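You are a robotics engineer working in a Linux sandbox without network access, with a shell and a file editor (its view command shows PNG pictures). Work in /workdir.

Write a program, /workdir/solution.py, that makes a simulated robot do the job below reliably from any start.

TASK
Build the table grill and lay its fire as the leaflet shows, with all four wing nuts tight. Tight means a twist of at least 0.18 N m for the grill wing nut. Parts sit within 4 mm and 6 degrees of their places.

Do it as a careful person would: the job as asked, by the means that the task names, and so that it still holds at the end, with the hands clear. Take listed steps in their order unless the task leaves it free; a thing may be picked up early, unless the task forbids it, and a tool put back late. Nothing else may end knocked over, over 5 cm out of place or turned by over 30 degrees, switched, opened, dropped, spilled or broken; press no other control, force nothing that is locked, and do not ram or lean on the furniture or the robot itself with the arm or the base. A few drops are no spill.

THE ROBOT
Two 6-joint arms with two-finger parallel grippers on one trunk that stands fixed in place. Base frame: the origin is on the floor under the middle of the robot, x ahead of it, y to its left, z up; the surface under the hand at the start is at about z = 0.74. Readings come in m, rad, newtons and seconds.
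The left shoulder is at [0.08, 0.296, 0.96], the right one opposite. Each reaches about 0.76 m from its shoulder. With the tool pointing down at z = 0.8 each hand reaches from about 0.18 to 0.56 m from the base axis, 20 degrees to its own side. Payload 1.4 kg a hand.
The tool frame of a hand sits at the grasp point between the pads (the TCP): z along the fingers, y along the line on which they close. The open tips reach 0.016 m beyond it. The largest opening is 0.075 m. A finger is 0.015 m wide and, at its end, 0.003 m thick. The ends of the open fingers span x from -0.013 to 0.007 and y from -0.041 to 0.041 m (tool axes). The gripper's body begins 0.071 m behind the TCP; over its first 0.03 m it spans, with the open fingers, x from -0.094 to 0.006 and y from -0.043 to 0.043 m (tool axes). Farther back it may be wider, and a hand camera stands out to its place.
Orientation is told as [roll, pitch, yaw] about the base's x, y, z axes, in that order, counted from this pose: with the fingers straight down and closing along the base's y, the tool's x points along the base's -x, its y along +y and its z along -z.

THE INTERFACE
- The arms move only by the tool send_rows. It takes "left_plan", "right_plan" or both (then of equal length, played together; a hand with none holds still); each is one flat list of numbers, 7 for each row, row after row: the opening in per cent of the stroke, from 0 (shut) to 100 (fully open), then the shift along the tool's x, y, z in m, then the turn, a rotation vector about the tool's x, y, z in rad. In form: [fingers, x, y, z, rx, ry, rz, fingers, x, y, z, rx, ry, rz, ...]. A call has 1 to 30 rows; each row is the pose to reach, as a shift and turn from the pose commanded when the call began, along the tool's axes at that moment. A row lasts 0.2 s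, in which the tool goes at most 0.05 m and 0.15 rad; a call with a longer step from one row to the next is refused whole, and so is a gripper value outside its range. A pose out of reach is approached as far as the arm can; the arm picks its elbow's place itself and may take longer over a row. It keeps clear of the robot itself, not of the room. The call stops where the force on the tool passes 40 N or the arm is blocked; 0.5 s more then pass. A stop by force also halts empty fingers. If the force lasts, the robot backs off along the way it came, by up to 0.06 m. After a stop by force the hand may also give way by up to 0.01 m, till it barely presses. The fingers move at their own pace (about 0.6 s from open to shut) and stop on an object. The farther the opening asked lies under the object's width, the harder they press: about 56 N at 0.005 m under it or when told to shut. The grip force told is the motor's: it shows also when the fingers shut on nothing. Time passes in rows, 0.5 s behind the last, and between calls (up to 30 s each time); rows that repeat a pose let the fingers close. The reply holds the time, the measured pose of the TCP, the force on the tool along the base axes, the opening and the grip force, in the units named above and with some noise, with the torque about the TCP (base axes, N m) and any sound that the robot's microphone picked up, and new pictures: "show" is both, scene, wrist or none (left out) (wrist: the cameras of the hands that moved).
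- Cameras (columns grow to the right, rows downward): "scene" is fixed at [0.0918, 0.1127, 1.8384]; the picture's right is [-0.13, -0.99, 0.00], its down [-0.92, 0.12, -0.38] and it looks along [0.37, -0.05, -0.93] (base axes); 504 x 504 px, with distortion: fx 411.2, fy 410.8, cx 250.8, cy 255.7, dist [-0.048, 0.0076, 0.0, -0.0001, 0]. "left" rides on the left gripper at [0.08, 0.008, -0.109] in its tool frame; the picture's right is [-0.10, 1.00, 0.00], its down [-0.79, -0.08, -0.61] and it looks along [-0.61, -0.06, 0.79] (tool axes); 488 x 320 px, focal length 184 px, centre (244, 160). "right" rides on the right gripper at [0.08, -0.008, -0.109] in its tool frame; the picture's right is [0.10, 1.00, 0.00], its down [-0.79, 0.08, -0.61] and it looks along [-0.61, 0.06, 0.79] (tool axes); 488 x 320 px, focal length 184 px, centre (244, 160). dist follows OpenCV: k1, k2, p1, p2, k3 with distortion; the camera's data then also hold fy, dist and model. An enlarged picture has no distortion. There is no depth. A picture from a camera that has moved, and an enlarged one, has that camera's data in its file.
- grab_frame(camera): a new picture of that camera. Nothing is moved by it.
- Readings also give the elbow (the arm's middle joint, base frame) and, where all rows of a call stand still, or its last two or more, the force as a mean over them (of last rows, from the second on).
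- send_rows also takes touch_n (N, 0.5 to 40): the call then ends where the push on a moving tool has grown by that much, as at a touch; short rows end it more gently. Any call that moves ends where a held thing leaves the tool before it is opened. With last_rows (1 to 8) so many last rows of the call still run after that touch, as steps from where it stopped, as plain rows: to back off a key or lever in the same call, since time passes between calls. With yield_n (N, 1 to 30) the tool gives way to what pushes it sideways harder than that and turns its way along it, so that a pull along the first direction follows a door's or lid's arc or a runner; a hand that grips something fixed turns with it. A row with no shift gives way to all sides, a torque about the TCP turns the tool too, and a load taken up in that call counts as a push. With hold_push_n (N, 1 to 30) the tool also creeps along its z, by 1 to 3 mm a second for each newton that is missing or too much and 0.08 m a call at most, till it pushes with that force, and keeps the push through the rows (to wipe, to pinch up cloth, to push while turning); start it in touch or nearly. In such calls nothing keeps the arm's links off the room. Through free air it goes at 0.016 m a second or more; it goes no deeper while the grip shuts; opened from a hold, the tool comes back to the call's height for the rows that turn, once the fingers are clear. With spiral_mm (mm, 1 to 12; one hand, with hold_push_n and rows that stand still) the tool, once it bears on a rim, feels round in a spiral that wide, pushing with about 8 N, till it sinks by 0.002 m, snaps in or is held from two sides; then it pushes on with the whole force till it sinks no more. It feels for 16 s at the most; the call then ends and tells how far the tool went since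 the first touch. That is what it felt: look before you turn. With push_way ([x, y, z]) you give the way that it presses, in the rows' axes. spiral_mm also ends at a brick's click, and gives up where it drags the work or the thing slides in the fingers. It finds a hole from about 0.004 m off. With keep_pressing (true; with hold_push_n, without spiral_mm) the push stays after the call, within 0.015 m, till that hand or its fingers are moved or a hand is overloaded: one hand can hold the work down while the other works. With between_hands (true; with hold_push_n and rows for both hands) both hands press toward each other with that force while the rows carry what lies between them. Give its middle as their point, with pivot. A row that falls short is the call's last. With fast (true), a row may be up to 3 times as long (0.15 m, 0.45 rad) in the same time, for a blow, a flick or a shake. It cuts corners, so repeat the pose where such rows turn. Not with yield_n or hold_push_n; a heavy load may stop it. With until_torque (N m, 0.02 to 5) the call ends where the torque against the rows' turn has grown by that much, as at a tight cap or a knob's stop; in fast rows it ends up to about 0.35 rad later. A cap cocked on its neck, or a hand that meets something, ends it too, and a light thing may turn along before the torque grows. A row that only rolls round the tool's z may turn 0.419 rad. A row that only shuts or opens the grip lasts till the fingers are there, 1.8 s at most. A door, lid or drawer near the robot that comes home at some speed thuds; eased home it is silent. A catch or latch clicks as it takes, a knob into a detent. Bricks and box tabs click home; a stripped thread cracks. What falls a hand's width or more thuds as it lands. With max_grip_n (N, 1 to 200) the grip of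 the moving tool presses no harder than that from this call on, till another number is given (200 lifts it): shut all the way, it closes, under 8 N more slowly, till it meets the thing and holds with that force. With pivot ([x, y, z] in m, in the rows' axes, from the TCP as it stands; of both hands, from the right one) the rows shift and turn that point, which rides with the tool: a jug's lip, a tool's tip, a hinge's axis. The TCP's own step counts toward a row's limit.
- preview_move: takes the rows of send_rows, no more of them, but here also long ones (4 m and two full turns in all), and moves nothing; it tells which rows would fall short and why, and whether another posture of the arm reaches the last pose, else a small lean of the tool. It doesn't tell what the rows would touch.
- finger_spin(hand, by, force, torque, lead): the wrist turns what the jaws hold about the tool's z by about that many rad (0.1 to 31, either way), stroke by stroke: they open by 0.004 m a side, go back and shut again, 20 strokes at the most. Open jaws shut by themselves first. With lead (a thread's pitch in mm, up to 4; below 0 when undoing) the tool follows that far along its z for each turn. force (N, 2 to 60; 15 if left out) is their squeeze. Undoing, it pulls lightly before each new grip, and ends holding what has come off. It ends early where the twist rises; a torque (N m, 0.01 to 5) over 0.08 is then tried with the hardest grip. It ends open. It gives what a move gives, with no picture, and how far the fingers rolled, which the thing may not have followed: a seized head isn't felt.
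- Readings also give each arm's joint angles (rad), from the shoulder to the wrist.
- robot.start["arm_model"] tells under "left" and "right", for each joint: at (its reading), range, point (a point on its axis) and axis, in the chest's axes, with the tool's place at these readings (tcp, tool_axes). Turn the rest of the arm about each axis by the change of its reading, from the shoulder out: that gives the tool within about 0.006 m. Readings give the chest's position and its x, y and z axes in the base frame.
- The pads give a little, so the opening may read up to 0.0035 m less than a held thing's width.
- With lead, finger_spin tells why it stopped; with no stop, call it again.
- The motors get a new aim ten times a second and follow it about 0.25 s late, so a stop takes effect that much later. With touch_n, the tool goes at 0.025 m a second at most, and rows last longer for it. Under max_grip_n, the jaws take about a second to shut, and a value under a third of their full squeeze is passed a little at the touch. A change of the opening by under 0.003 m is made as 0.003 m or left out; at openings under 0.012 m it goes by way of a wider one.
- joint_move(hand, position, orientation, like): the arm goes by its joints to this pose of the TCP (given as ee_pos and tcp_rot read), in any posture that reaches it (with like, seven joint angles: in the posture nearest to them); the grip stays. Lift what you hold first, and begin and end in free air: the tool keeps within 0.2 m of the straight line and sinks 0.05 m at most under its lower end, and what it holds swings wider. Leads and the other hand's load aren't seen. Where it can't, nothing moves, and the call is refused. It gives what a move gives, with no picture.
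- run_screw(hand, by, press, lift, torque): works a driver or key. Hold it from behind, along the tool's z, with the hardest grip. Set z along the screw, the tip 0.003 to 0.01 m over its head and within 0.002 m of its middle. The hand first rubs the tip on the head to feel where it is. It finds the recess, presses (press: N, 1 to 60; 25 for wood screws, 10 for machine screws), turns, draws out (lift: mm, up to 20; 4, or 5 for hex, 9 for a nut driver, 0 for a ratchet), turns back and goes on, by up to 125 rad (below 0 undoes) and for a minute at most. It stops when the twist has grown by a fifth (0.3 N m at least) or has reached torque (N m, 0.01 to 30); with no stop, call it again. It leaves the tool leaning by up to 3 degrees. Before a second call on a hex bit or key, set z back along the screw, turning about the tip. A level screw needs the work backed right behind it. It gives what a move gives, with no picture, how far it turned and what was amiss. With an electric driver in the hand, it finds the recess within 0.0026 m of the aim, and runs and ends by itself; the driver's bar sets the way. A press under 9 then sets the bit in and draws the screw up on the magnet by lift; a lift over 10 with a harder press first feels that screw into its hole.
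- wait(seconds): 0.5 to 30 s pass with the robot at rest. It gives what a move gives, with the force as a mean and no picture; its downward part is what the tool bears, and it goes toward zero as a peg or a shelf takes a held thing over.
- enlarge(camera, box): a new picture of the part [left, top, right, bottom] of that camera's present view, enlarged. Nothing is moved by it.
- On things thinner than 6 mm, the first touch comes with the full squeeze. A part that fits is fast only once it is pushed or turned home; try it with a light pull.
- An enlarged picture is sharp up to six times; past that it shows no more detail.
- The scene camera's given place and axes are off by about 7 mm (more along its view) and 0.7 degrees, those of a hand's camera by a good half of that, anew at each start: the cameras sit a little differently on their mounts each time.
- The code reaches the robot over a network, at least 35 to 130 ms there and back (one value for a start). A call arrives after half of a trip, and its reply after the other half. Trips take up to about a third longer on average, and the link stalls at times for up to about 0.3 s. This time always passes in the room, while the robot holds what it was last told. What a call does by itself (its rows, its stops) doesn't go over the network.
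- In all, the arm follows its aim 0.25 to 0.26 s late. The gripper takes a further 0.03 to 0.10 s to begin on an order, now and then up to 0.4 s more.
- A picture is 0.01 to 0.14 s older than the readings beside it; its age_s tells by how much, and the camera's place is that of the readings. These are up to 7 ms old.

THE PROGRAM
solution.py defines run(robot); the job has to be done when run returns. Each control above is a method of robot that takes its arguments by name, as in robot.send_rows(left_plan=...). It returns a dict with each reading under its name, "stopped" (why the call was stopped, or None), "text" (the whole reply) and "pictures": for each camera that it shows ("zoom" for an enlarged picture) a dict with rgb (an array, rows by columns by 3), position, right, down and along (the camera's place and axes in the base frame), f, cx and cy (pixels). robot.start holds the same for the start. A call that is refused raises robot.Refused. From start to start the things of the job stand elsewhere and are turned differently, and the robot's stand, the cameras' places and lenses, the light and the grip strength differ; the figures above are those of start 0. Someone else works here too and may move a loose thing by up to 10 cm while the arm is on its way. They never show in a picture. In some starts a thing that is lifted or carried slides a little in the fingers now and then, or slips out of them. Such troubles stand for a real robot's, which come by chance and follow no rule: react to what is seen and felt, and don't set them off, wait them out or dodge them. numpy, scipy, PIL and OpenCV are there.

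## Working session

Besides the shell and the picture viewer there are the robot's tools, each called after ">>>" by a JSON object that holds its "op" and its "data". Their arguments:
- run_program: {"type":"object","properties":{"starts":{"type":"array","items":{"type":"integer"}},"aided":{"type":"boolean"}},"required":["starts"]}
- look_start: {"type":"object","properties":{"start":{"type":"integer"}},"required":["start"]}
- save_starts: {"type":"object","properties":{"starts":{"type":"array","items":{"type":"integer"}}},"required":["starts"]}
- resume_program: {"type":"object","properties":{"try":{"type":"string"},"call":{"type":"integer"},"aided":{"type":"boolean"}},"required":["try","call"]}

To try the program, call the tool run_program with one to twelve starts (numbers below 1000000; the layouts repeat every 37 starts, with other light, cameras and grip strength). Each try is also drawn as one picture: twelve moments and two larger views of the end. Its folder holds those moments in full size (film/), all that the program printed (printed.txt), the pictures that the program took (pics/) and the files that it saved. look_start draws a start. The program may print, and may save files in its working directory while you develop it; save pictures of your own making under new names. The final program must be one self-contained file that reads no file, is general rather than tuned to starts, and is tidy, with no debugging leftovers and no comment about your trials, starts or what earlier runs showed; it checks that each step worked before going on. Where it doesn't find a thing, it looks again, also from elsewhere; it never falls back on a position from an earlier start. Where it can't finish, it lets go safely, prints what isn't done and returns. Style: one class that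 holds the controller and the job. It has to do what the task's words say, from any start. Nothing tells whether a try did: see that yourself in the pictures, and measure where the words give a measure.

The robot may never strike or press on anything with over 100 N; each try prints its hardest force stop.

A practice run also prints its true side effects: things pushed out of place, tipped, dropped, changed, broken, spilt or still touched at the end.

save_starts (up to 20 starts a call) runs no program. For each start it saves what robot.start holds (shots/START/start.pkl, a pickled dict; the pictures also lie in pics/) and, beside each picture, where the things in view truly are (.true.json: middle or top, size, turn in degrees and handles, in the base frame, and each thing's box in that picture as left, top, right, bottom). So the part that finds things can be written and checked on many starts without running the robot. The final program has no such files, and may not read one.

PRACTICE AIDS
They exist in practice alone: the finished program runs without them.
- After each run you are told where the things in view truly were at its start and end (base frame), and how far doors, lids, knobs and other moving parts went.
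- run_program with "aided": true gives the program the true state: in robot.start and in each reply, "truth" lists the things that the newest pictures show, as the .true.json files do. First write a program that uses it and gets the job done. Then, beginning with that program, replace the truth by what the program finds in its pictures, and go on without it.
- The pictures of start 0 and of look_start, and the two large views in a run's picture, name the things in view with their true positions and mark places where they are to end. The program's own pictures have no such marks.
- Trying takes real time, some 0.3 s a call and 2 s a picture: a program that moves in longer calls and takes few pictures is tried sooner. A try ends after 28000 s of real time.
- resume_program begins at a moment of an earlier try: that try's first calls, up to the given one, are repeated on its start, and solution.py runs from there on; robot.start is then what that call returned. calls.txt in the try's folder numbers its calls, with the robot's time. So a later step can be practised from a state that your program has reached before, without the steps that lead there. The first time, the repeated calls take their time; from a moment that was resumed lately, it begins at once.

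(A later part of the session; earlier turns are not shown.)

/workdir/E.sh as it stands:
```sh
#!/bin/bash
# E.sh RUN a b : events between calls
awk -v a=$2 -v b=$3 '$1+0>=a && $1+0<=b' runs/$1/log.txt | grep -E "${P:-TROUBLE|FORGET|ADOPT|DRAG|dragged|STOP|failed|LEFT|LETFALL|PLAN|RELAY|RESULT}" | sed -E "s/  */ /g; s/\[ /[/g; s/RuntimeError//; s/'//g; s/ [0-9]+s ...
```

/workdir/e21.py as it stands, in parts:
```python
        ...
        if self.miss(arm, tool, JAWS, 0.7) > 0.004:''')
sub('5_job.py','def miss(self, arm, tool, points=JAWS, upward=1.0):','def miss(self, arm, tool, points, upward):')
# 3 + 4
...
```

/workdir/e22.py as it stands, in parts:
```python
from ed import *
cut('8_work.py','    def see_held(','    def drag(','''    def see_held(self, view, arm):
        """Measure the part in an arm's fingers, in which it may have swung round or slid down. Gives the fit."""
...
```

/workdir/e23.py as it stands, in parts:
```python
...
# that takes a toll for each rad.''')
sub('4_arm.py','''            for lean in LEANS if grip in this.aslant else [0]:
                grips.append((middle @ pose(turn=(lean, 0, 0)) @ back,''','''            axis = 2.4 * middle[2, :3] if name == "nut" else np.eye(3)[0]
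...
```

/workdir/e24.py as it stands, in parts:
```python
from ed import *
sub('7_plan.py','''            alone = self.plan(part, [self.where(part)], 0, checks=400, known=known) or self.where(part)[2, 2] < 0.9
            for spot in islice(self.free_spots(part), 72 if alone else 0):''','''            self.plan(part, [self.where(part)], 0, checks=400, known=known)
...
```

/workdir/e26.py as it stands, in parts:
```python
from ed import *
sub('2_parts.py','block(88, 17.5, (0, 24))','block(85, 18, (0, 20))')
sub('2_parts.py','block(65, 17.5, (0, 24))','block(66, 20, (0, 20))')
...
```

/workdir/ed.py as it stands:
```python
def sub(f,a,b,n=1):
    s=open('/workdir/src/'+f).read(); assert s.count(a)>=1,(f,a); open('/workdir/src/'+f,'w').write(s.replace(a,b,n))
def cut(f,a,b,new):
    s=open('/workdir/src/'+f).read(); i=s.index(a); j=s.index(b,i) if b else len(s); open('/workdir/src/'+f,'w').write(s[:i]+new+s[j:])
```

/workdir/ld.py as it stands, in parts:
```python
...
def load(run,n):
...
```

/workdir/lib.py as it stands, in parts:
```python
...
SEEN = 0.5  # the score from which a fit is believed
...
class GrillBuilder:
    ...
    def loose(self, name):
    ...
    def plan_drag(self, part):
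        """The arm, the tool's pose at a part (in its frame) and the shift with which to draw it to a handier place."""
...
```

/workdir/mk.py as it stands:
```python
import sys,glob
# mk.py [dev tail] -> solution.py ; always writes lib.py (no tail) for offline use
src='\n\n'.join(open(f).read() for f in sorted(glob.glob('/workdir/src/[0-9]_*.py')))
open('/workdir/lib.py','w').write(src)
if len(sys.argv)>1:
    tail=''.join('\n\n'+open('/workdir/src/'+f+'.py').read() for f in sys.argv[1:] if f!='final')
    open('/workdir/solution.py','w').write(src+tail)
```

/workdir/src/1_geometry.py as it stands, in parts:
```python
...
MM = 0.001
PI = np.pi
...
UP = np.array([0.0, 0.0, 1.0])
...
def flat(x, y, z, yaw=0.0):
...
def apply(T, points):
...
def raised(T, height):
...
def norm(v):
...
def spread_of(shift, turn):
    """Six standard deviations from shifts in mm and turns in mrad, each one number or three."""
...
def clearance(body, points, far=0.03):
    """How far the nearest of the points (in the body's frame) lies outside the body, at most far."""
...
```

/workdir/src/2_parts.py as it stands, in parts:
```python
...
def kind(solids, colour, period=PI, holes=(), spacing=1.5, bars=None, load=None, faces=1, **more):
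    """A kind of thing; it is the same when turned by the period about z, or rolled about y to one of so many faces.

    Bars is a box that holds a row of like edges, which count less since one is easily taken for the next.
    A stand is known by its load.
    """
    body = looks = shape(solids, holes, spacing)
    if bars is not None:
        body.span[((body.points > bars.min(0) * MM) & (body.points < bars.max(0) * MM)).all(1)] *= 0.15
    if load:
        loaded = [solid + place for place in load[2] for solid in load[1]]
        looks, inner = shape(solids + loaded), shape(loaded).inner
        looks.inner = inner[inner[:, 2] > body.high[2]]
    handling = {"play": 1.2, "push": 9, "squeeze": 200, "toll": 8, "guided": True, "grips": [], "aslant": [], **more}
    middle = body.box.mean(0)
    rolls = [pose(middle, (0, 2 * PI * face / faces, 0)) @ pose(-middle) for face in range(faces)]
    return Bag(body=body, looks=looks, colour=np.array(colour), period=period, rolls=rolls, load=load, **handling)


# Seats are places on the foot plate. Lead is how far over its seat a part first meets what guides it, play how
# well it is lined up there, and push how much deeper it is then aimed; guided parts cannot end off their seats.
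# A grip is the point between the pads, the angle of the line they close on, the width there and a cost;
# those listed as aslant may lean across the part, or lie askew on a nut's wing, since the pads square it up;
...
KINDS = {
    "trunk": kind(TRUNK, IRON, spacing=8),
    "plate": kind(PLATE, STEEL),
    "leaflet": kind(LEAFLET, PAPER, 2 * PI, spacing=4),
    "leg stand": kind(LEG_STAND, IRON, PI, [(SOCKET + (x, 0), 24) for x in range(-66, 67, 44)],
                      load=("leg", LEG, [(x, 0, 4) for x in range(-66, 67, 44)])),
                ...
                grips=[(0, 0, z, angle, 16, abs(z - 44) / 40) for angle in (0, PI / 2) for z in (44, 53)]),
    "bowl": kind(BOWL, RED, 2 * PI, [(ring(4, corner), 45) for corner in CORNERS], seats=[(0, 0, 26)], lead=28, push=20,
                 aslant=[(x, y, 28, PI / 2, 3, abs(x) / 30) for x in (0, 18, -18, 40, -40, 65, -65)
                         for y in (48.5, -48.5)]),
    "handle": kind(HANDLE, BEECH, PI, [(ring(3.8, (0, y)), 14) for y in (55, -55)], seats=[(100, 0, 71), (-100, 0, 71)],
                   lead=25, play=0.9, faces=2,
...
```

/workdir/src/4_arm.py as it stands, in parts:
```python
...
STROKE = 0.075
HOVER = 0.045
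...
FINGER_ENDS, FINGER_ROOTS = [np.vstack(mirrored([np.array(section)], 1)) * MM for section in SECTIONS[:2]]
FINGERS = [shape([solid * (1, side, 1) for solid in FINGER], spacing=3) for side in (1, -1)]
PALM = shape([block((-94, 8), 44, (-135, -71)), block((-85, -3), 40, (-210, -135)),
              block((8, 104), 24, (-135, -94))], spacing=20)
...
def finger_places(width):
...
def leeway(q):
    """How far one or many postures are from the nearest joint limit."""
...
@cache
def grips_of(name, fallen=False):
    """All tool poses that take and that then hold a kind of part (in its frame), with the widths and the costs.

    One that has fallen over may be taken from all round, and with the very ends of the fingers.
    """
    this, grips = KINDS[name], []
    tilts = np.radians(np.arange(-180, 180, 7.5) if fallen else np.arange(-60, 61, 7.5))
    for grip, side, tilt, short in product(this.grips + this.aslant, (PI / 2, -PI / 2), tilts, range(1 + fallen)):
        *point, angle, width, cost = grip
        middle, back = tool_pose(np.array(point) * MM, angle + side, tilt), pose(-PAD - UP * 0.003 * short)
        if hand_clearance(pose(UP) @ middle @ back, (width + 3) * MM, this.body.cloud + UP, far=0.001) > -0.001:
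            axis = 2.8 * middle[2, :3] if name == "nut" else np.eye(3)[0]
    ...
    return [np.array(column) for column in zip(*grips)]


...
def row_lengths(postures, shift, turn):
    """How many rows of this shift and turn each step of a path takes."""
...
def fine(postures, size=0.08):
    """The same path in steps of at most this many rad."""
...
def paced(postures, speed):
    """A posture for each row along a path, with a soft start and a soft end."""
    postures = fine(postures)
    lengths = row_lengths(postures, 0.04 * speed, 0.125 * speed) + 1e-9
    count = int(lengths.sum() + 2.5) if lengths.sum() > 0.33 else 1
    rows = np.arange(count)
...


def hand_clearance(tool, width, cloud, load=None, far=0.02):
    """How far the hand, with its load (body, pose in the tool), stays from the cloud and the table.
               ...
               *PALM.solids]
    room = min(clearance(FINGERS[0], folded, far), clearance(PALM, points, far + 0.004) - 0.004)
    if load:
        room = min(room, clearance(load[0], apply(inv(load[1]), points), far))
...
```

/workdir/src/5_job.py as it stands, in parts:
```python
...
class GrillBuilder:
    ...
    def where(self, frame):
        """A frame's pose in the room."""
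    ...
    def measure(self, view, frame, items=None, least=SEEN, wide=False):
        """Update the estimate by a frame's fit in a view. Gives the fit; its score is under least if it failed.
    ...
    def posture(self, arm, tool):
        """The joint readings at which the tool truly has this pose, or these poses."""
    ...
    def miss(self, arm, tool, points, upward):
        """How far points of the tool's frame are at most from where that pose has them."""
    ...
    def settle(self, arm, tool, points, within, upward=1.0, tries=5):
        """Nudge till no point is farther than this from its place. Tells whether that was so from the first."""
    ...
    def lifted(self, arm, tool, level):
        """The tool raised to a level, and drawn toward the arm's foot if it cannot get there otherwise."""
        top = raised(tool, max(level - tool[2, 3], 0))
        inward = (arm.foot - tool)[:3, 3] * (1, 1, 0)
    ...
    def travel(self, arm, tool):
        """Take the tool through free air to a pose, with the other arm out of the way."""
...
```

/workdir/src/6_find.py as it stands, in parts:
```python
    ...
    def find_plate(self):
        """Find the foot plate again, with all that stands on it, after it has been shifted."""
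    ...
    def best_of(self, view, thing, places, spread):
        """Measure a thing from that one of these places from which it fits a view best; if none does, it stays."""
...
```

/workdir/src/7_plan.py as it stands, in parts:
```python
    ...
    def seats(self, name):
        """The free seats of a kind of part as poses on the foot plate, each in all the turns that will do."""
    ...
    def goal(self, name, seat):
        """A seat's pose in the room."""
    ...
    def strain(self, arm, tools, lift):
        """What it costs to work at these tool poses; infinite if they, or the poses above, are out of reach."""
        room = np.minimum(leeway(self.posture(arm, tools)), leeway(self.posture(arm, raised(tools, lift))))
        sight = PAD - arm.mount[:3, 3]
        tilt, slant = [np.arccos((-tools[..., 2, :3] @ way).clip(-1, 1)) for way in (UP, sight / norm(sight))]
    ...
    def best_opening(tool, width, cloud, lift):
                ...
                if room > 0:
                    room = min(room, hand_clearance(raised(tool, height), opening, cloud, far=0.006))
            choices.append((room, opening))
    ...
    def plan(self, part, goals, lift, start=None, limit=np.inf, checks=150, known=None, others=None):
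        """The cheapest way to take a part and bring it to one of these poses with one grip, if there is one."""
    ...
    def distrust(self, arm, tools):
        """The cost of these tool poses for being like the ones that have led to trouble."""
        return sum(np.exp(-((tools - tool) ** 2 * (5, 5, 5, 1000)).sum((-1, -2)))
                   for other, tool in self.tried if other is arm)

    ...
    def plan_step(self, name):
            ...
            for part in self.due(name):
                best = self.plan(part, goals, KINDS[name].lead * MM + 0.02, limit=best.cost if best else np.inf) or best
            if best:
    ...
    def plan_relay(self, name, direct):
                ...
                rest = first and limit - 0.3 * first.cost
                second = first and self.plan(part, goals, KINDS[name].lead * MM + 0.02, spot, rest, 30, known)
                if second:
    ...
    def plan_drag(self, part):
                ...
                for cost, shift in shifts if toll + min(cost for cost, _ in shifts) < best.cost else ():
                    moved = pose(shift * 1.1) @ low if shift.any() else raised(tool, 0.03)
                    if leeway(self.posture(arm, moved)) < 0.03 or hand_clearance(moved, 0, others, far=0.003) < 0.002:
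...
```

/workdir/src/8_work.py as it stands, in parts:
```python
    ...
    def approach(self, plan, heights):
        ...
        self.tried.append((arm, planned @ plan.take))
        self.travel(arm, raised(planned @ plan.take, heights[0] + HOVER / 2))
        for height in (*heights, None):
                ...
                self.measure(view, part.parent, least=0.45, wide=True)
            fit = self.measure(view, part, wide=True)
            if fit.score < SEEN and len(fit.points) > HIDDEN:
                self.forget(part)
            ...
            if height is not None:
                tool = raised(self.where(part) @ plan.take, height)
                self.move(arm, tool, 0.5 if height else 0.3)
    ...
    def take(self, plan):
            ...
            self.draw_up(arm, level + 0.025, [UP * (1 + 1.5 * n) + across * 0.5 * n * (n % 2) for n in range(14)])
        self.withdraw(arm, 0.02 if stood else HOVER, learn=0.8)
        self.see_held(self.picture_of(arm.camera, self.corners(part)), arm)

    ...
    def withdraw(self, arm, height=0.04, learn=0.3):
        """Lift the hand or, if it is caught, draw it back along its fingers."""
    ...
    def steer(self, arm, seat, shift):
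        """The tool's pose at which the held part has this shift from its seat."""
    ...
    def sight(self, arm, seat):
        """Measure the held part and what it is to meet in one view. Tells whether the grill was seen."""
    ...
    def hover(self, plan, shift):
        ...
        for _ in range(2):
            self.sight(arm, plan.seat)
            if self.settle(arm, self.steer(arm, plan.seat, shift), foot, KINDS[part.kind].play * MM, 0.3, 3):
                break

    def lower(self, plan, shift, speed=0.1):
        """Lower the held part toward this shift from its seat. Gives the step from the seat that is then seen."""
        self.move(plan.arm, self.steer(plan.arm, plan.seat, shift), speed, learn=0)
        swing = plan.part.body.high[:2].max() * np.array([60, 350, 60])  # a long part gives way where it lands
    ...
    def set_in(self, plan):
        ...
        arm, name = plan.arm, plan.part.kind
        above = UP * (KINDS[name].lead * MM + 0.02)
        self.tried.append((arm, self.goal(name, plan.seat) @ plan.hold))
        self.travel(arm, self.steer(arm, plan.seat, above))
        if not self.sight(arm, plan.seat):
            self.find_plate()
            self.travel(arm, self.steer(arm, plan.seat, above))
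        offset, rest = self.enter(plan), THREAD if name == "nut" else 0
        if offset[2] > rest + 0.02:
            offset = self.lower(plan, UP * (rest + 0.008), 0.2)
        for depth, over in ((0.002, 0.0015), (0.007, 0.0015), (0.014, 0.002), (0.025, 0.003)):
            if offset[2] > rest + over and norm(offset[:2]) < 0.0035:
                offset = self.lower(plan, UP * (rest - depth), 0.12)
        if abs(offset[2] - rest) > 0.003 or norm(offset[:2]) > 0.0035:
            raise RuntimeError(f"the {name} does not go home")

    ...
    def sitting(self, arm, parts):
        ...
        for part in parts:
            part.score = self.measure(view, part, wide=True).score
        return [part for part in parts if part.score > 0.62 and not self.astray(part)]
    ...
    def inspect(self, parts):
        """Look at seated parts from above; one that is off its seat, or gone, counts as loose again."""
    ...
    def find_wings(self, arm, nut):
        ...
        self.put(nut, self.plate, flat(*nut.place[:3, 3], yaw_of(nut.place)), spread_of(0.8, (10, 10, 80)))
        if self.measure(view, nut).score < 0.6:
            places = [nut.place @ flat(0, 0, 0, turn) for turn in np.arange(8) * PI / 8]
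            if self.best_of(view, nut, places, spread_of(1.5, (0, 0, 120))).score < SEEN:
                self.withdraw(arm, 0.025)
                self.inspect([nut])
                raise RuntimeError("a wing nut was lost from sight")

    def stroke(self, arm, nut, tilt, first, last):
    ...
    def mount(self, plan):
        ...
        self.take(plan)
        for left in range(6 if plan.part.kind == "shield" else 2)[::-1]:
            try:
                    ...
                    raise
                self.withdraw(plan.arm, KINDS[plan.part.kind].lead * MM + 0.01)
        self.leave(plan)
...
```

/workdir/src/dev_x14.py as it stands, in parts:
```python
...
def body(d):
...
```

View /tmp/a.png

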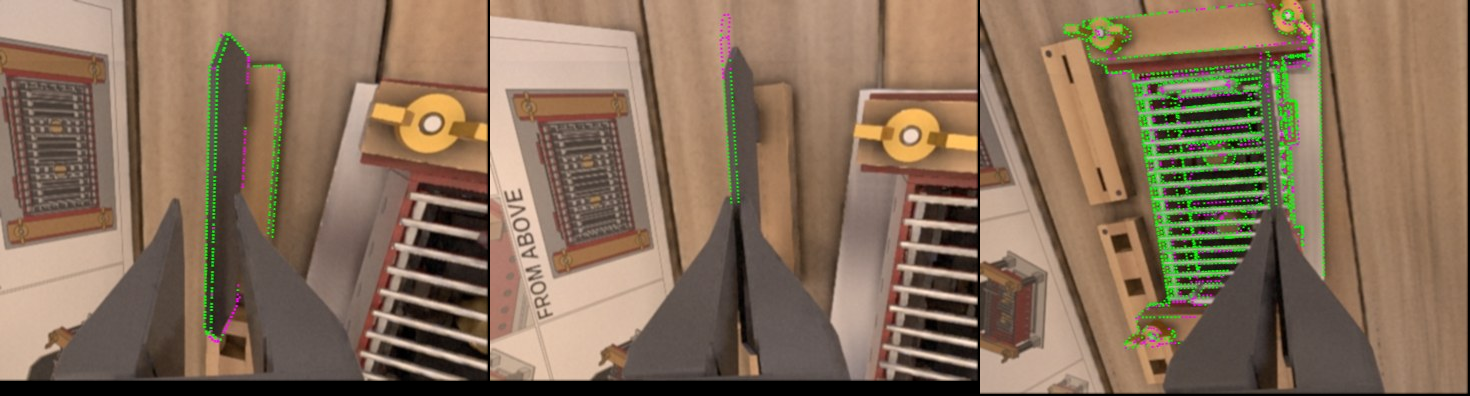

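```bash
cd /workdir && cp -r src /tmp/src_bak_0430 && cat > e27.py <<'E'
from ed import *
sub('4_arm.py','''@cache
def grips_of(''','''def above(tool, height):
    """One or many tool poses higher up; close to the trunk, the way up leads away from it."""
    higher = raised(tool, height)
    higher[..., 0, 3] += 0.35 * min(height, HOVER) * (tool[..., 0, 3] < 0.2)
    return higher


@cache
def grips_of(''')
sub('4_arm.py','''    """A posture for each row along a path, with a soft start and a soft end."""
    postures = fine(postures)
    lengths = row_lengths(postures, 0.04 * speed, 0.125 * speed) + 1e-9
''','''    """A posture for each row along a path, slow at its start, round its corners and at its end."""
    postures = fine(postures)
    lengths = row_lengths(postures, 0.04 * speed, 0.125 * speed) + 1e-9
    moves = np.flatnonzero(lengths * speed > 0.05)
    ways = np.diff(postures, axis=0)[moves]
    lengths[moves[1:]] += 0.75 * norm(np.diff(ways / norm(ways)[:, None], axis=0)) ** 2
''')
sub('4_arm.py','''    room = min(clearance(FINGERS[0], folded, far), clearance(PALM, points, far + 0.004) - 0.004)
''','''    tips = apply(tool, np.vstack([FINGER_ENDS + place[:3, 3] for place in finger_places(STROKE)]))
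    room = min(clearance(FINGERS[0], folded, far), clearance(PALM, points, far + 0.004) - 0.004,
               clearance(KINDS["trunk"].body, tips, far) if trunk.any() else far)
''')
sub('5_job.py','top = raised(tool, max(level - tool[2, 3], 0))','top = above(tool, max(level - tool[2, 3], 0))')
sub('7_plan.py','leeway(self.posture(arm, raised(tools, lift))))\n        sight','leeway(self.posture(arm, above(tools, lift))))\n        sight')
sub('7_plan.py','hand_clearance(raised(tool, height), opening','hand_clearance(above(tool, height), opening')
sub('7_plan.py','if shift.any() else raised(tool, 0.03)','if shift.any() else above(tool, 0.03)')
sub('8_work.py','self.travel(arm, raised(planned @ plan.take,','self.travel(arm, above(planned @ plan.take,')
sub('8_work.py','tool = raised(self.where(part) @ plan.take, height)','tool = above(self.where(part) @ plan.take, height)')
sub('8_work.py','''            fit = self.measure(view, part, wide=True)
            if fit.score < SEEN and''','''            fit = self.examine(view, part)
            if fit.score < SEEN and''')
sub('8_work.py','''        fit = self.measure(view, part, wide=True)
        if slid or''','''        fit = self.examine(view, part)
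        if slid or''')
sub('8_work.py','part.score = self.measure(view, part, wide=True).score','part.score = self.examine(view, part).score')
sub('8_work.py','''        if self.measure(view, nut).score < 0.6:
            places = [nut.place @ flat(0, 0, 0, turn) for turn in np.arange(8) * PI / 8]
            if self.best_of(view, nut, places, spread_of(1.5, (0, 0, 120))).score < SEEN:
                self.withdraw(arm, 0.025)
                self.inspect([nut])
                raise RuntimeError("a wing nut was lost from sight")
''','''        if self.examine(view, nut, False).score < SEEN:
            self.withdraw(arm, 0.025)
            self.inspect([nut])
            raise RuntimeError("a wing nut was lost from sight")
''')
open('src/6_find.py','a').write('''
    def examine(self, view, part, wide=True):
        """Measure a part; a doubtful nut, whose hub fits in any turn, is tried in other turns as well."""
        fit = self.measure(view, part, wide=wide)
        if part.kind == "nut" and fit.score < 0.63 and len(fit.points):
            places = [part.place @ flat(0, 0, 0, turn) for turn in np.arange(-4, 4) * PI / 8]
            return self.best_of(view, part, places, spread_of(1.5, (0, 0, 120)))
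        return fit
''')
sub('8_work.py','''        self.withdraw(arm, 0.02 if stood else HOVER, learn=0.8)
''','''        for _ in range(3 if stood else 1):
            self.withdraw(arm, 0.02 if stood else HOVER, learn=0.8)
            if abs(self.reply[f"{arm.name}_ft_torque"][2]) < 0.3:  # a twist shows that one end is still caught
                break
''')
sub('8_work.py','''            self.sight(arm, plan.seat)
            if self.settle(arm, self.steer(arm, plan.seat, shift), foot, KINDS[part.kind].play * MM, 0.3, 3):
                break
''','''            self.sight(arm, plan.seat)
            tool = self.steer(arm, plan.seat, shift)
            if self.settle(arm, tool, foot, KINDS[part.kind].play * MM, 0.3, 3):
                break
            if self.miss(arm, tool, foot, 0.3) > 0.007:
                raise RuntimeError(f"the {part.kind} is caught over its place")
''')
sub('8_work.py','''        above = UP * (KINDS[name].lead * MM + 0.02)
        self.tried.append((arm, self.goal(name, plan.seat) @ plan.hold))
        self.travel(arm, self.steer(arm, plan.seat, above))
        if not self.sight(arm, plan.seat):
            self.find_plate()
            self.travel(arm, self.steer(arm, plan.seat, above))
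''','''        clear, foot = UP * KINDS[name].clear * MM, apply(plan.part.place, plan.part.body.box[:4])
        self.tried.append((arm, self.goal(name, plan.seat) @ plan.hold))
        self.travel(arm, self.steer(arm, plan.seat, clear))
        if not self.sight(arm, plan.seat):
            self.find_plate()
            self.travel(arm, self.steer(arm, plan.seat, clear))
        self.settle(arm, self.steer(arm, plan.seat, clear), foot, 0.005, 0.3, 2)
''')
sub('8_work.py','''        for depth, over in ((0.002, 0.0015), (0.007, 0.0015), (0.014, 0.002), (0.025, 0.003)):
            if offset[2] > rest + over and norm(offset[:2]) < 0.0035:
                offset = self.lower(plan, UP * (rest - depth), 0.12)
        if abs(offset[2] - rest) > 0.003 or norm(offset[:2]) > 0.0035:
''','''        within = 0.005 if name == "shield" else 0.0035
        for depth, over in ((0.002, 0.0015), (0.007, 0.0015), (0.014, 0.002), (0.025, 0.003)):
            if offset[2] > rest + over and norm(offset[:2]) < within:
                offset = self.lower(plan, UP * (rest - depth), 0.12)
        if abs(offset[2] - rest) > 0.003 or norm(offset[:2]) > within:
''')
sub('8_work.py','range(6 if plan.part.kind == "shield" else 2)','range(10 if plan.part.kind == "shield" else 3)')
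sub('8_work.py','self.withdraw(plan.arm, KINDS[plan.part.kind].lead * MM + 0.01)','self.withdraw(plan.arm, KINDS[plan.part.kind].clear * MM - 0.01)')
sub('7_plan.py','best = self.plan(part, goals, KINDS[name].lead * MM + 0.02, limit','best = self.plan(part, goals, KINDS[name].clear * MM, limit')
sub('7_plan.py','self.plan(part, goals, KINDS[name].lead * MM + 0.02, spot','self.plan(part, goals, KINDS[name].clear * MM, spot')
sub('2_parts.py','''    handling = {"play": 1.2, "push": 9, "squeeze": 200, "toll": 8, "guided": True, "grips": [], "aslant": [], **more}
''','''    handling = {"clear": more.get("lead", 0) + 20, "play": 1.2, "push": 9, "squeeze": 200, "toll": 8, "guided": True,
                "grips": [], "aslant": [], **more}
''')
sub('2_parts.py','''# Seats are places on the foot plate. Lead is how far over its seat a part first meets what guides it, play how
# well it is lined up there, and push how much deeper it is then aimed; guided parts cannot end off their seats.
''','''# Seats are places on the foot plate. Clear is how far over its seat a part is in free air, lead where it meets what
# guides it, play how well it is lined up there, and push how much deeper it is then aimed.
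# Guided parts cannot end off their seats.
''')
sub('2_parts.py','''seats=[(0, 0, 26)], lead=28, push=20,
                 aslant=[(x, y, 28, PI / 2, 3, abs(x) / 30) for x in (0, 18, -18, 40, -40, 65, -65)
                         for y in (48.5, -48.5)]),''','''seats=[(0, 0, 26)],
                 clear=80, lead=28, push=20,
                 aslant=[(x, y, 28, PI / 2, 3, abs(x) / 30) for x in (0, 18, -18, 40, -40, 70, -70)
                         for y in (48.5, -48.5)]),''')
E
python3 e27.py; grep -n -A4 "^def raised" src/1_geometry.py; grep -n -A12 "^def clearance" src/1_geometry.py; cat t27.py; python3 mk.py; timeout 500 python3 t57.py
```

```text
66:def raised(T, height):
67-    return flat(0, 0, height) @ T
68-
69-
70-def yaw_of(T):
171:def clearance(body, points, far=0.03):
172-    """How far the nearest of the points (in the body's frame) lies outside the body, at most far."""
173-    near = points[((points > body.low - far) & (points < body.high + far)).all(1)]
174-    return min(far, -depth_in(body.planes, near).max()) if len(near) else far
175-
176-
177-def hidden(body, eye, points, margin=-0.00015):
178-    """Which points the body, grown by the margin, hides from the eye (all in its frame)."""
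179-    rays = (points - eye).astype(np.float32)
180-    result = np.zeros(len(points), bool)
181-    with np.errstate(divide="ignore", invalid="ignore"):
182-        ends = np.sort([(body.low - 0.004 - eye) / rays, (body.high + 0.004 - eye) / rays], axis=0)
183-        near = np.flatnonzero(ends[0].max(1) < np.minimum(ends[1].min(1), 1))
# offline planner on layouts
from lib import *
import pickle,sys,time,os
np.set_printoptions(precision=0,suppress=True,linewidth=200)
def state(s):
    class R: start=pickle.load(open(f'shots/{s}/start.pkl','rb')); Refused=KeyError
    g=GrillBuilder(R); L=pickle.load(open(f'lay/{s}.pkl','rb'))
    ls=[T for k,T in L if k=='leg stand'][0]
    L=[(k,T) for k,T in L if k!='shield stand' and (k!='nut' or T[0,3]<.66)]+[('shield stand',flat(ls[0,3],ls[1,3]-.172,TABLE,PI/2))]
    for k,T in L:
        t=g.add_thing(k,None,T,np.zeros(6)); g.sites.append(T[:2,3])
        if KINDS[k].load:
            for sp in KINDS[k].load[2]: g.add_thing(KINDS[k].load[0],t,pose(np.array(sp)*MM),np.zeros(6))
    g.plate=g.all('plate')[0]
    return g
if __name__=='__main__':
  only=os.environ.get('ONLY')
  for s in map(int,sys.argv[1:]):
    g=state(s); S=f'{s}:'; t0=time.time()
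    for n in ORDER:
        S+=' '+n[:3]
        for k in range(len(KINDS[n].seats)):
            if not g.loose(n): S+=' ?'; continue
            p=None; nd=0
            for _ in range(7 if not only or n in only else 0):
                p=g.plan_step(n); r=g.plan_relay(n,p)
                hard=[] if r and r.cost<8+2*nd or p and p.cost<8+2*nd else g.loose(n)
                d=[x for x in (g.plan_drag(q) for q in hard if q.parent is None) if x]
                if r and not d: S+=' R%.0f'%r.cost+'^'*int(r.spot[2,3]>.75); r.part.parent=None; r.part.place=r.spot; continue
                if not d: break
                d=d[0]; nd+=1; S+=' %s%s'%(d.part.place[:2,3]*1000,'c%.0f'%r.cost if r else '')+' D%s%s'%(d.shift[:2]*1000,'%.0f'%np.degrees(np.arccos(-(d.part.place@d.take)[2,2]))); S+='@%s p%.0f'%(apply(d.take,(0.0015,0,.016))*1000,d.press); d.part.place=pose(d.shift)@d.part.place
            if not p:
                part=g.loose(n)[0]; seat=g.seats(n)[0][0]
                if not only or n in only: S+=' NONE'+str(g.where(part)[:2,3]*1000)
            else:
                part,seat=p.part,p.seat; S+=' %.0f'%p.cost; l=abs(rotvec(inv(p.hold)@p.take)[0])
                if l>.01: S+='L%.0f'%(l/.09)
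                if n=='shield': S+=' x%.0f t%.0f'%(apply(p.hold,PAD)[0]*1000,np.degrees(np.arcsin(-p.hold[2,0])))
            if n=='bowl' and (g.where(g.plate)@seat)[0,1]<0: S+='(near)'
            part.parent=g.plate; part.place=seat.copy(); part.seat=seat
    print(S,'%.0fs'%(time.time()-t0),flush=True)
51 None
51 10.9 [15.  0. 16.] yaw 8 tilt -30 room 3.4 -3.5 0.024 7s
0 7.9 [15.  0. 16.] yaw 0 tilt -30 room 8.0 7.4 0.024 6s
0 7.9 [15.  0. 16.] yaw 0 tilt -30 room 8.0 7.4 0.024 6s
30 9.3 [15.  0. 16.] yaw 16 tilt -30 room 3.7 -5.1 0.024 8s
30 9.3 [15.  0. 16.] yaw 16 tilt -30 room 3.7 -5.1 0.024 8s
70 None
70 None
90 None
90 None
```

```bash
cd /workdir && python3 - <<'E'
from ed import *
sub('2_parts.py','40, -40, 70, -70)','40, -40, 65, -65)')
E
python3 mk.py; sed -i "s/hard=\[\] if r and r.cost<8+2\*nd/hard=[] if r and r.cost<8+2*nd/; s/; S+='@%s p%.0f'%(apply(d.take,(0.0015,0,.016))\*1000,d.press)//" t27.py; (timeout 560 python3 t27.py 0 1 2 3 4 5 6 7 8 9 10 11 12 > /tmp/p1.txt 2>&1 &) ; timeout 560 python3 t27.py 13 14 15 16 17 18 19 20 21 22 23 24 > /tmp/p2.txt 2>&1; sleep 15; cat /tmp/p1.txt /tmp/p2.txt | sed -E 's/\. */ /g; s/  */ /g; s/ \]/]/g; s/\[ /[/g' | cut -c1-260
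```

```text
0: pan 0 leg R1 1 2 2 R3 0 bow 1 han 1 1 nut 3 1 1 1 gra 4 log 2 1 R0 0 lig 1 R0 0 rac 1 shi 8L1 x12 t-30 55s
1: pan 0 leg 0 0 0 0 bow 0 han 1 R1 1 nut 1 1 1 1 gra R3^ 2 log 2 R1 1 R1 1 lig 0 0 rac 0 shi 1 x0 t-7 29s
2: pan 0 leg 2 1 2 2 bow 1 han 2 1 nut 2 1 1 1 gra R4 2 log R1 1 R1 0 R2 0 lig 0 R0 0 rac 1 shi 5 x20 t-37 54s
3: pan 0 leg 0 0 0 1 bow 0 han R4 1 R2 1 nut 1 1 1 [228 238]c9 D[20 0]29 1 gra 2 log 2 0 R1 0 lig 0 1 rac 0 shi 3 x-20 t23 52s
4: pan 0 leg 0 0 0 0 bow R2 0 han 1 R6 1 nut 1 1 1 1 gra R3^ 2 log 2 1 R1 0 lig 0 R0 0 rac 0 shi 1 x0 t-15 31s
5: pan 0 leg 0 0 0 0 bow 0 han [194 -103] D[21 -21]23 [215 -124] D[4 -9]17 [219 -133] D[-0 -40]17 R5 3 NONE[184 93] nut 1 1 1 ? gra R3 2 log 1 0 2 lig 0 0 rac 0 shi 0 x0 t8 152s
6: pan 0 leg R4 2 R4 0 R4 0 R6 0 bow [714 438]c9 D[-74 -31]23 R3 0 han 3 1 nut 4 2 1 1 gra R3 2 log R0 2 R0 1 [669 -333]c8 D[-80 0]34 R1 0 lig 1 R0 0 rac R0 0 shi 16L3 x24 t-30 76s
13: pan 0 leg 1 1 2 2 bow 0 han 1 1 nut 2 1 1 1 gra R3 2 log R0 2 R0 0 R3 0 lig 0 0 rac 0 shi 5 x20 t-37 27s
14: pan 0 leg 0 0 0 0 bow R2 0 han 1 2 nut 1 [209 271] D[42 -42]11 1 ? ? gra R7^ 2 log 1 2 R0 0 lig 0 R0 0 rac 0 shi 0 x0 t-7 30s
15: pan 0 leg R2 0 2 R3 0 R4 0 bow 1L1 han 1 1 nut R1 2 1 1 1 gra 3 log 1 0 R6 0 lig 1 1 rac 0 shi 5 x0 t-37 91s
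16: pan 0 leg 2 2 2 R3 0 bow R4 0 han 1 1 nut 2 1 1 1 gra [674 -275] D[-80 0]11 R4^ 2 log 1 0 R5 0 lig R0 0 R0 0 rac 0 shi 6 x20 t-45 35s
17: pan 0 leg R4 0 R4 0 R4 0 R4 0 bow [753 560] D[-74 -31]34 8L2 han 1 1 nut 2 1 1 1 gra [790 -172] D[-80 0]57 [710 -172] D[-74 -31]34 R4 2 log R0 0 R0 0 R0 0 lig 0 R0 0 rac R0 0 shi 12L3 x0 t-22 42s
18: pan 0 leg 0 0 0 0 bow 2L1 han 1 R1 1 nut 1 1 1 1 gra R5^ 2 log R0 1 R4 0 [725 -84] D[-74 -31]52 R6 0 lig 2 R0 0 rac 1 shi 1 x0 t-7 33s
19: pan 0 leg 0 0 0 0 bow 0 han 1 R2 1 nut 1 1 1 2 gra R6^ 2 log R0 1 R0 0 R0 0 lig 0 R0 0 rac 0 shi 1 x0 t-7 32s
20: pan 0 leg 1 1 1 1 bow 2 han 1 R2 1 nut R1 1 2 1 1 gra 2 log 1 0 R5 0 lig 0 2 rac 0 shi 1 x0 t15 63s
21: pan 0 leg 1 1 2 2 bow R2 1 han 1 1 nut 1 1 1 1 gra R5 2 log R0 1 R0 0 R1 0 lig 0 R0 0 rac 1 shi 5 x20 t-37 20s
22: pan 0 leg 1 0 0 0 bow 0 han 1 1 nut 1 1 1 1 gra R4^ 2 log R1 1 R1 0 R1 0 lig 2 R0 0 rac 0 shi 1 x0 t-15 26s
23: pan 0 leg R0 0 0 0 1 bow 0 han R1 1 R6 1 nut 1 1 1 3 gra 2 log 1 R1 0 R3 0 lig 0 2 rac 0 shi 3 x-20 t23 39s
24: pan 0 leg 0 0 0 1 bow R1 0 han 1 1 nut 1 1 ? ? gra [676 -394] D[-74 -31]23 R5^ 2 log 2 1 1 lig 2 0 rac 0 shi 4 x0 t30 16s
```

```bash
cd /workdir && P='PLAN han|DRAG|dragged|RELAY|STOP|TROUBLE' N=16 W=150 ./E.sh 059_start5 0 800; tail -n +8 /tmp/p1.txt | sed -E 's/\. */ /g; s/  */ /g; s/ \]/]/g; s/\[ /[/g' | cut -c1-260; grep CHECKPOINT runs/059_start5/log.txt | head -20 | cut -d' ' -f1,5,6 | tr '\n' ';'
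```

```text
155 DRAG handle 30 right [189 -99] by [30 -73] at [-21 41 16] lean 23 p 3
178 dragged [(array([28.9, -72]), -1)]
178 DRAG handle 32 left [178 96] by [46 -19] at [-5.1 0.3 16] lean 23 p 6
200 dragged [(array([35 , 1.9]), -8)]
200 DRAG handle 37 left [213 98] by [23 -55] at [-17 78 16] lean 23 p 3
224 dragged [(array([-5.2, -52]), -5)]
224 DRAG handle 39 left [208 46] by [23 -55] at [-18 77 16] lean 29 p 1
249 dragged [(array([12.4, -52]), -12)]
249 PLAN handle 41 right cost 2.3 seat table pad [0. 22 9.] tilt -15 L 0.00 from [221 -6. ]
267 RELAY to [420 -360 740] -60 up 1.00
681 PLAN handle 41 right cost 2.4 seat [-100 0.] pad [0. -22 9.] tilt 15 L 0.00 from [420 -359]
743 PLAN handle 35 right cost 5.6 seat table pad [0. 0. 11] tilt 0 L -0.18 from [218 -172]
760 RELAY to [340 -120 740] -90 up 1.00
768 PLAN handle 35 right cost 0.6 seat [100 0.] pad [0. 0. 9.] tilt 0 L 0.00 from [338 -120]
116 prepared {};155 piece pan;155 DONE pan;178 piece leg;200 piece leg;224 piece leg;249 piece leg;275 piece leg;379 piece leg;419 piece leg;491 piece leg;538 piece leg;538 DONE leg;681 piece bowl;681 DONE bowl;743 piece handle;768 piece handle;819 piece handle;819 DONE handle;853 piece nut;
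```

```bash
cd /workdir && cat > t61.py <<'E'
from ld import *
import time
for n in (155,178,200,224):
    g=load('059_start5',n)
    for part in g.loose('handle'):
        t=time.time(); p=g.plan(part,[part.place],0,limit=3); d=not p and g.plan_drag(part)
        print(n,part.place[:2,3]*1000,p and round(p.cost,1),d and (round(d.cost,1),d.shift[:2]*1000,round(d.press)),'%.0fs'%(time.time()-t))
E
(timeout 500 python3 t27.py 7 8 9 10 11 12 > /tmp/p1.txt 2>&1 &); timeout 500 python3 t61.py; sleep 150; cat /tmp/p1.txt | sed -E 's/\. */ /g; s/  */ /g; s/ \]/]/g; s/\[ /[/g' | cut -c1-260
```

```text
155 [189.7 -99.6] None (np.float64(7.0), array([ 27.7, -11.5]), 5) 24s
155 [178.8  96.4] None (np.float64(9.9), array([ 46.2, -19.1]), 6) 22s
178 [178.8  96.3] None (np.float64(9.9), array([ 46.2, -19.1]), 6) 22s
178 [ 218.6 -171.8] 2.6 False 0s
200 [ 218.8 -172. ] 2.5 False 0s
200 [213.8  98.3] None (np.float64(3.5), array([ 23. , -55.4]), 3) 14s
224 [ 218.6 -172. ] 2.6 False 0s
224 [208.7  46. ] None (np.float64(5.5), array([ 23. , -55.4]), 3) 13s
7: pan 0 leg R2 0 R4 0 R4 0 R6 0 bow R1 1 han 1 1 nut 2 2 1 1 gra [693 -326] D[-74 31]17 R4^ 2 log 0 0 1 lig 0 0 rac 0 shi 5 x20 t-37 75s
8: pan 0 leg 4 R4 1 R6 0 R9 0 bow 0 han 2 R1 1 nut 3 1 1 1 gra R6^ 2 log R0 1 R1 0 R0 0 lig R0 1 R0 0 rac 1 shi 19L3 x-12 t45 74s
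9: pan 0 leg 0 0 0 0 bow 0 han 2 R5 1 nut 1 1 1 1 gra R4^ 2 log R0 0 R0 0 [606 39] D[9 4]17 R8 0 lig 1 2 rac 0 shi 1 x0 t-7 28s
```

```bash
cd /workdir && python3 - <<'E'
from ed import *
sub('7_plan.py','''        return sum(np.exp(-((tools - tool) ** 2 * (5, 5, 5, 1000)).sum((-1, -2)))
''','''        return sum(2 * np.exp(-((tools - tool) ** 2 * (5, 5, 5, 1000)).sum((-1, -2)))
''')
E
python3 mk.py dev_base dev_show dev_x8 && python3 -c "import solution"
```

```text
(no output)
```

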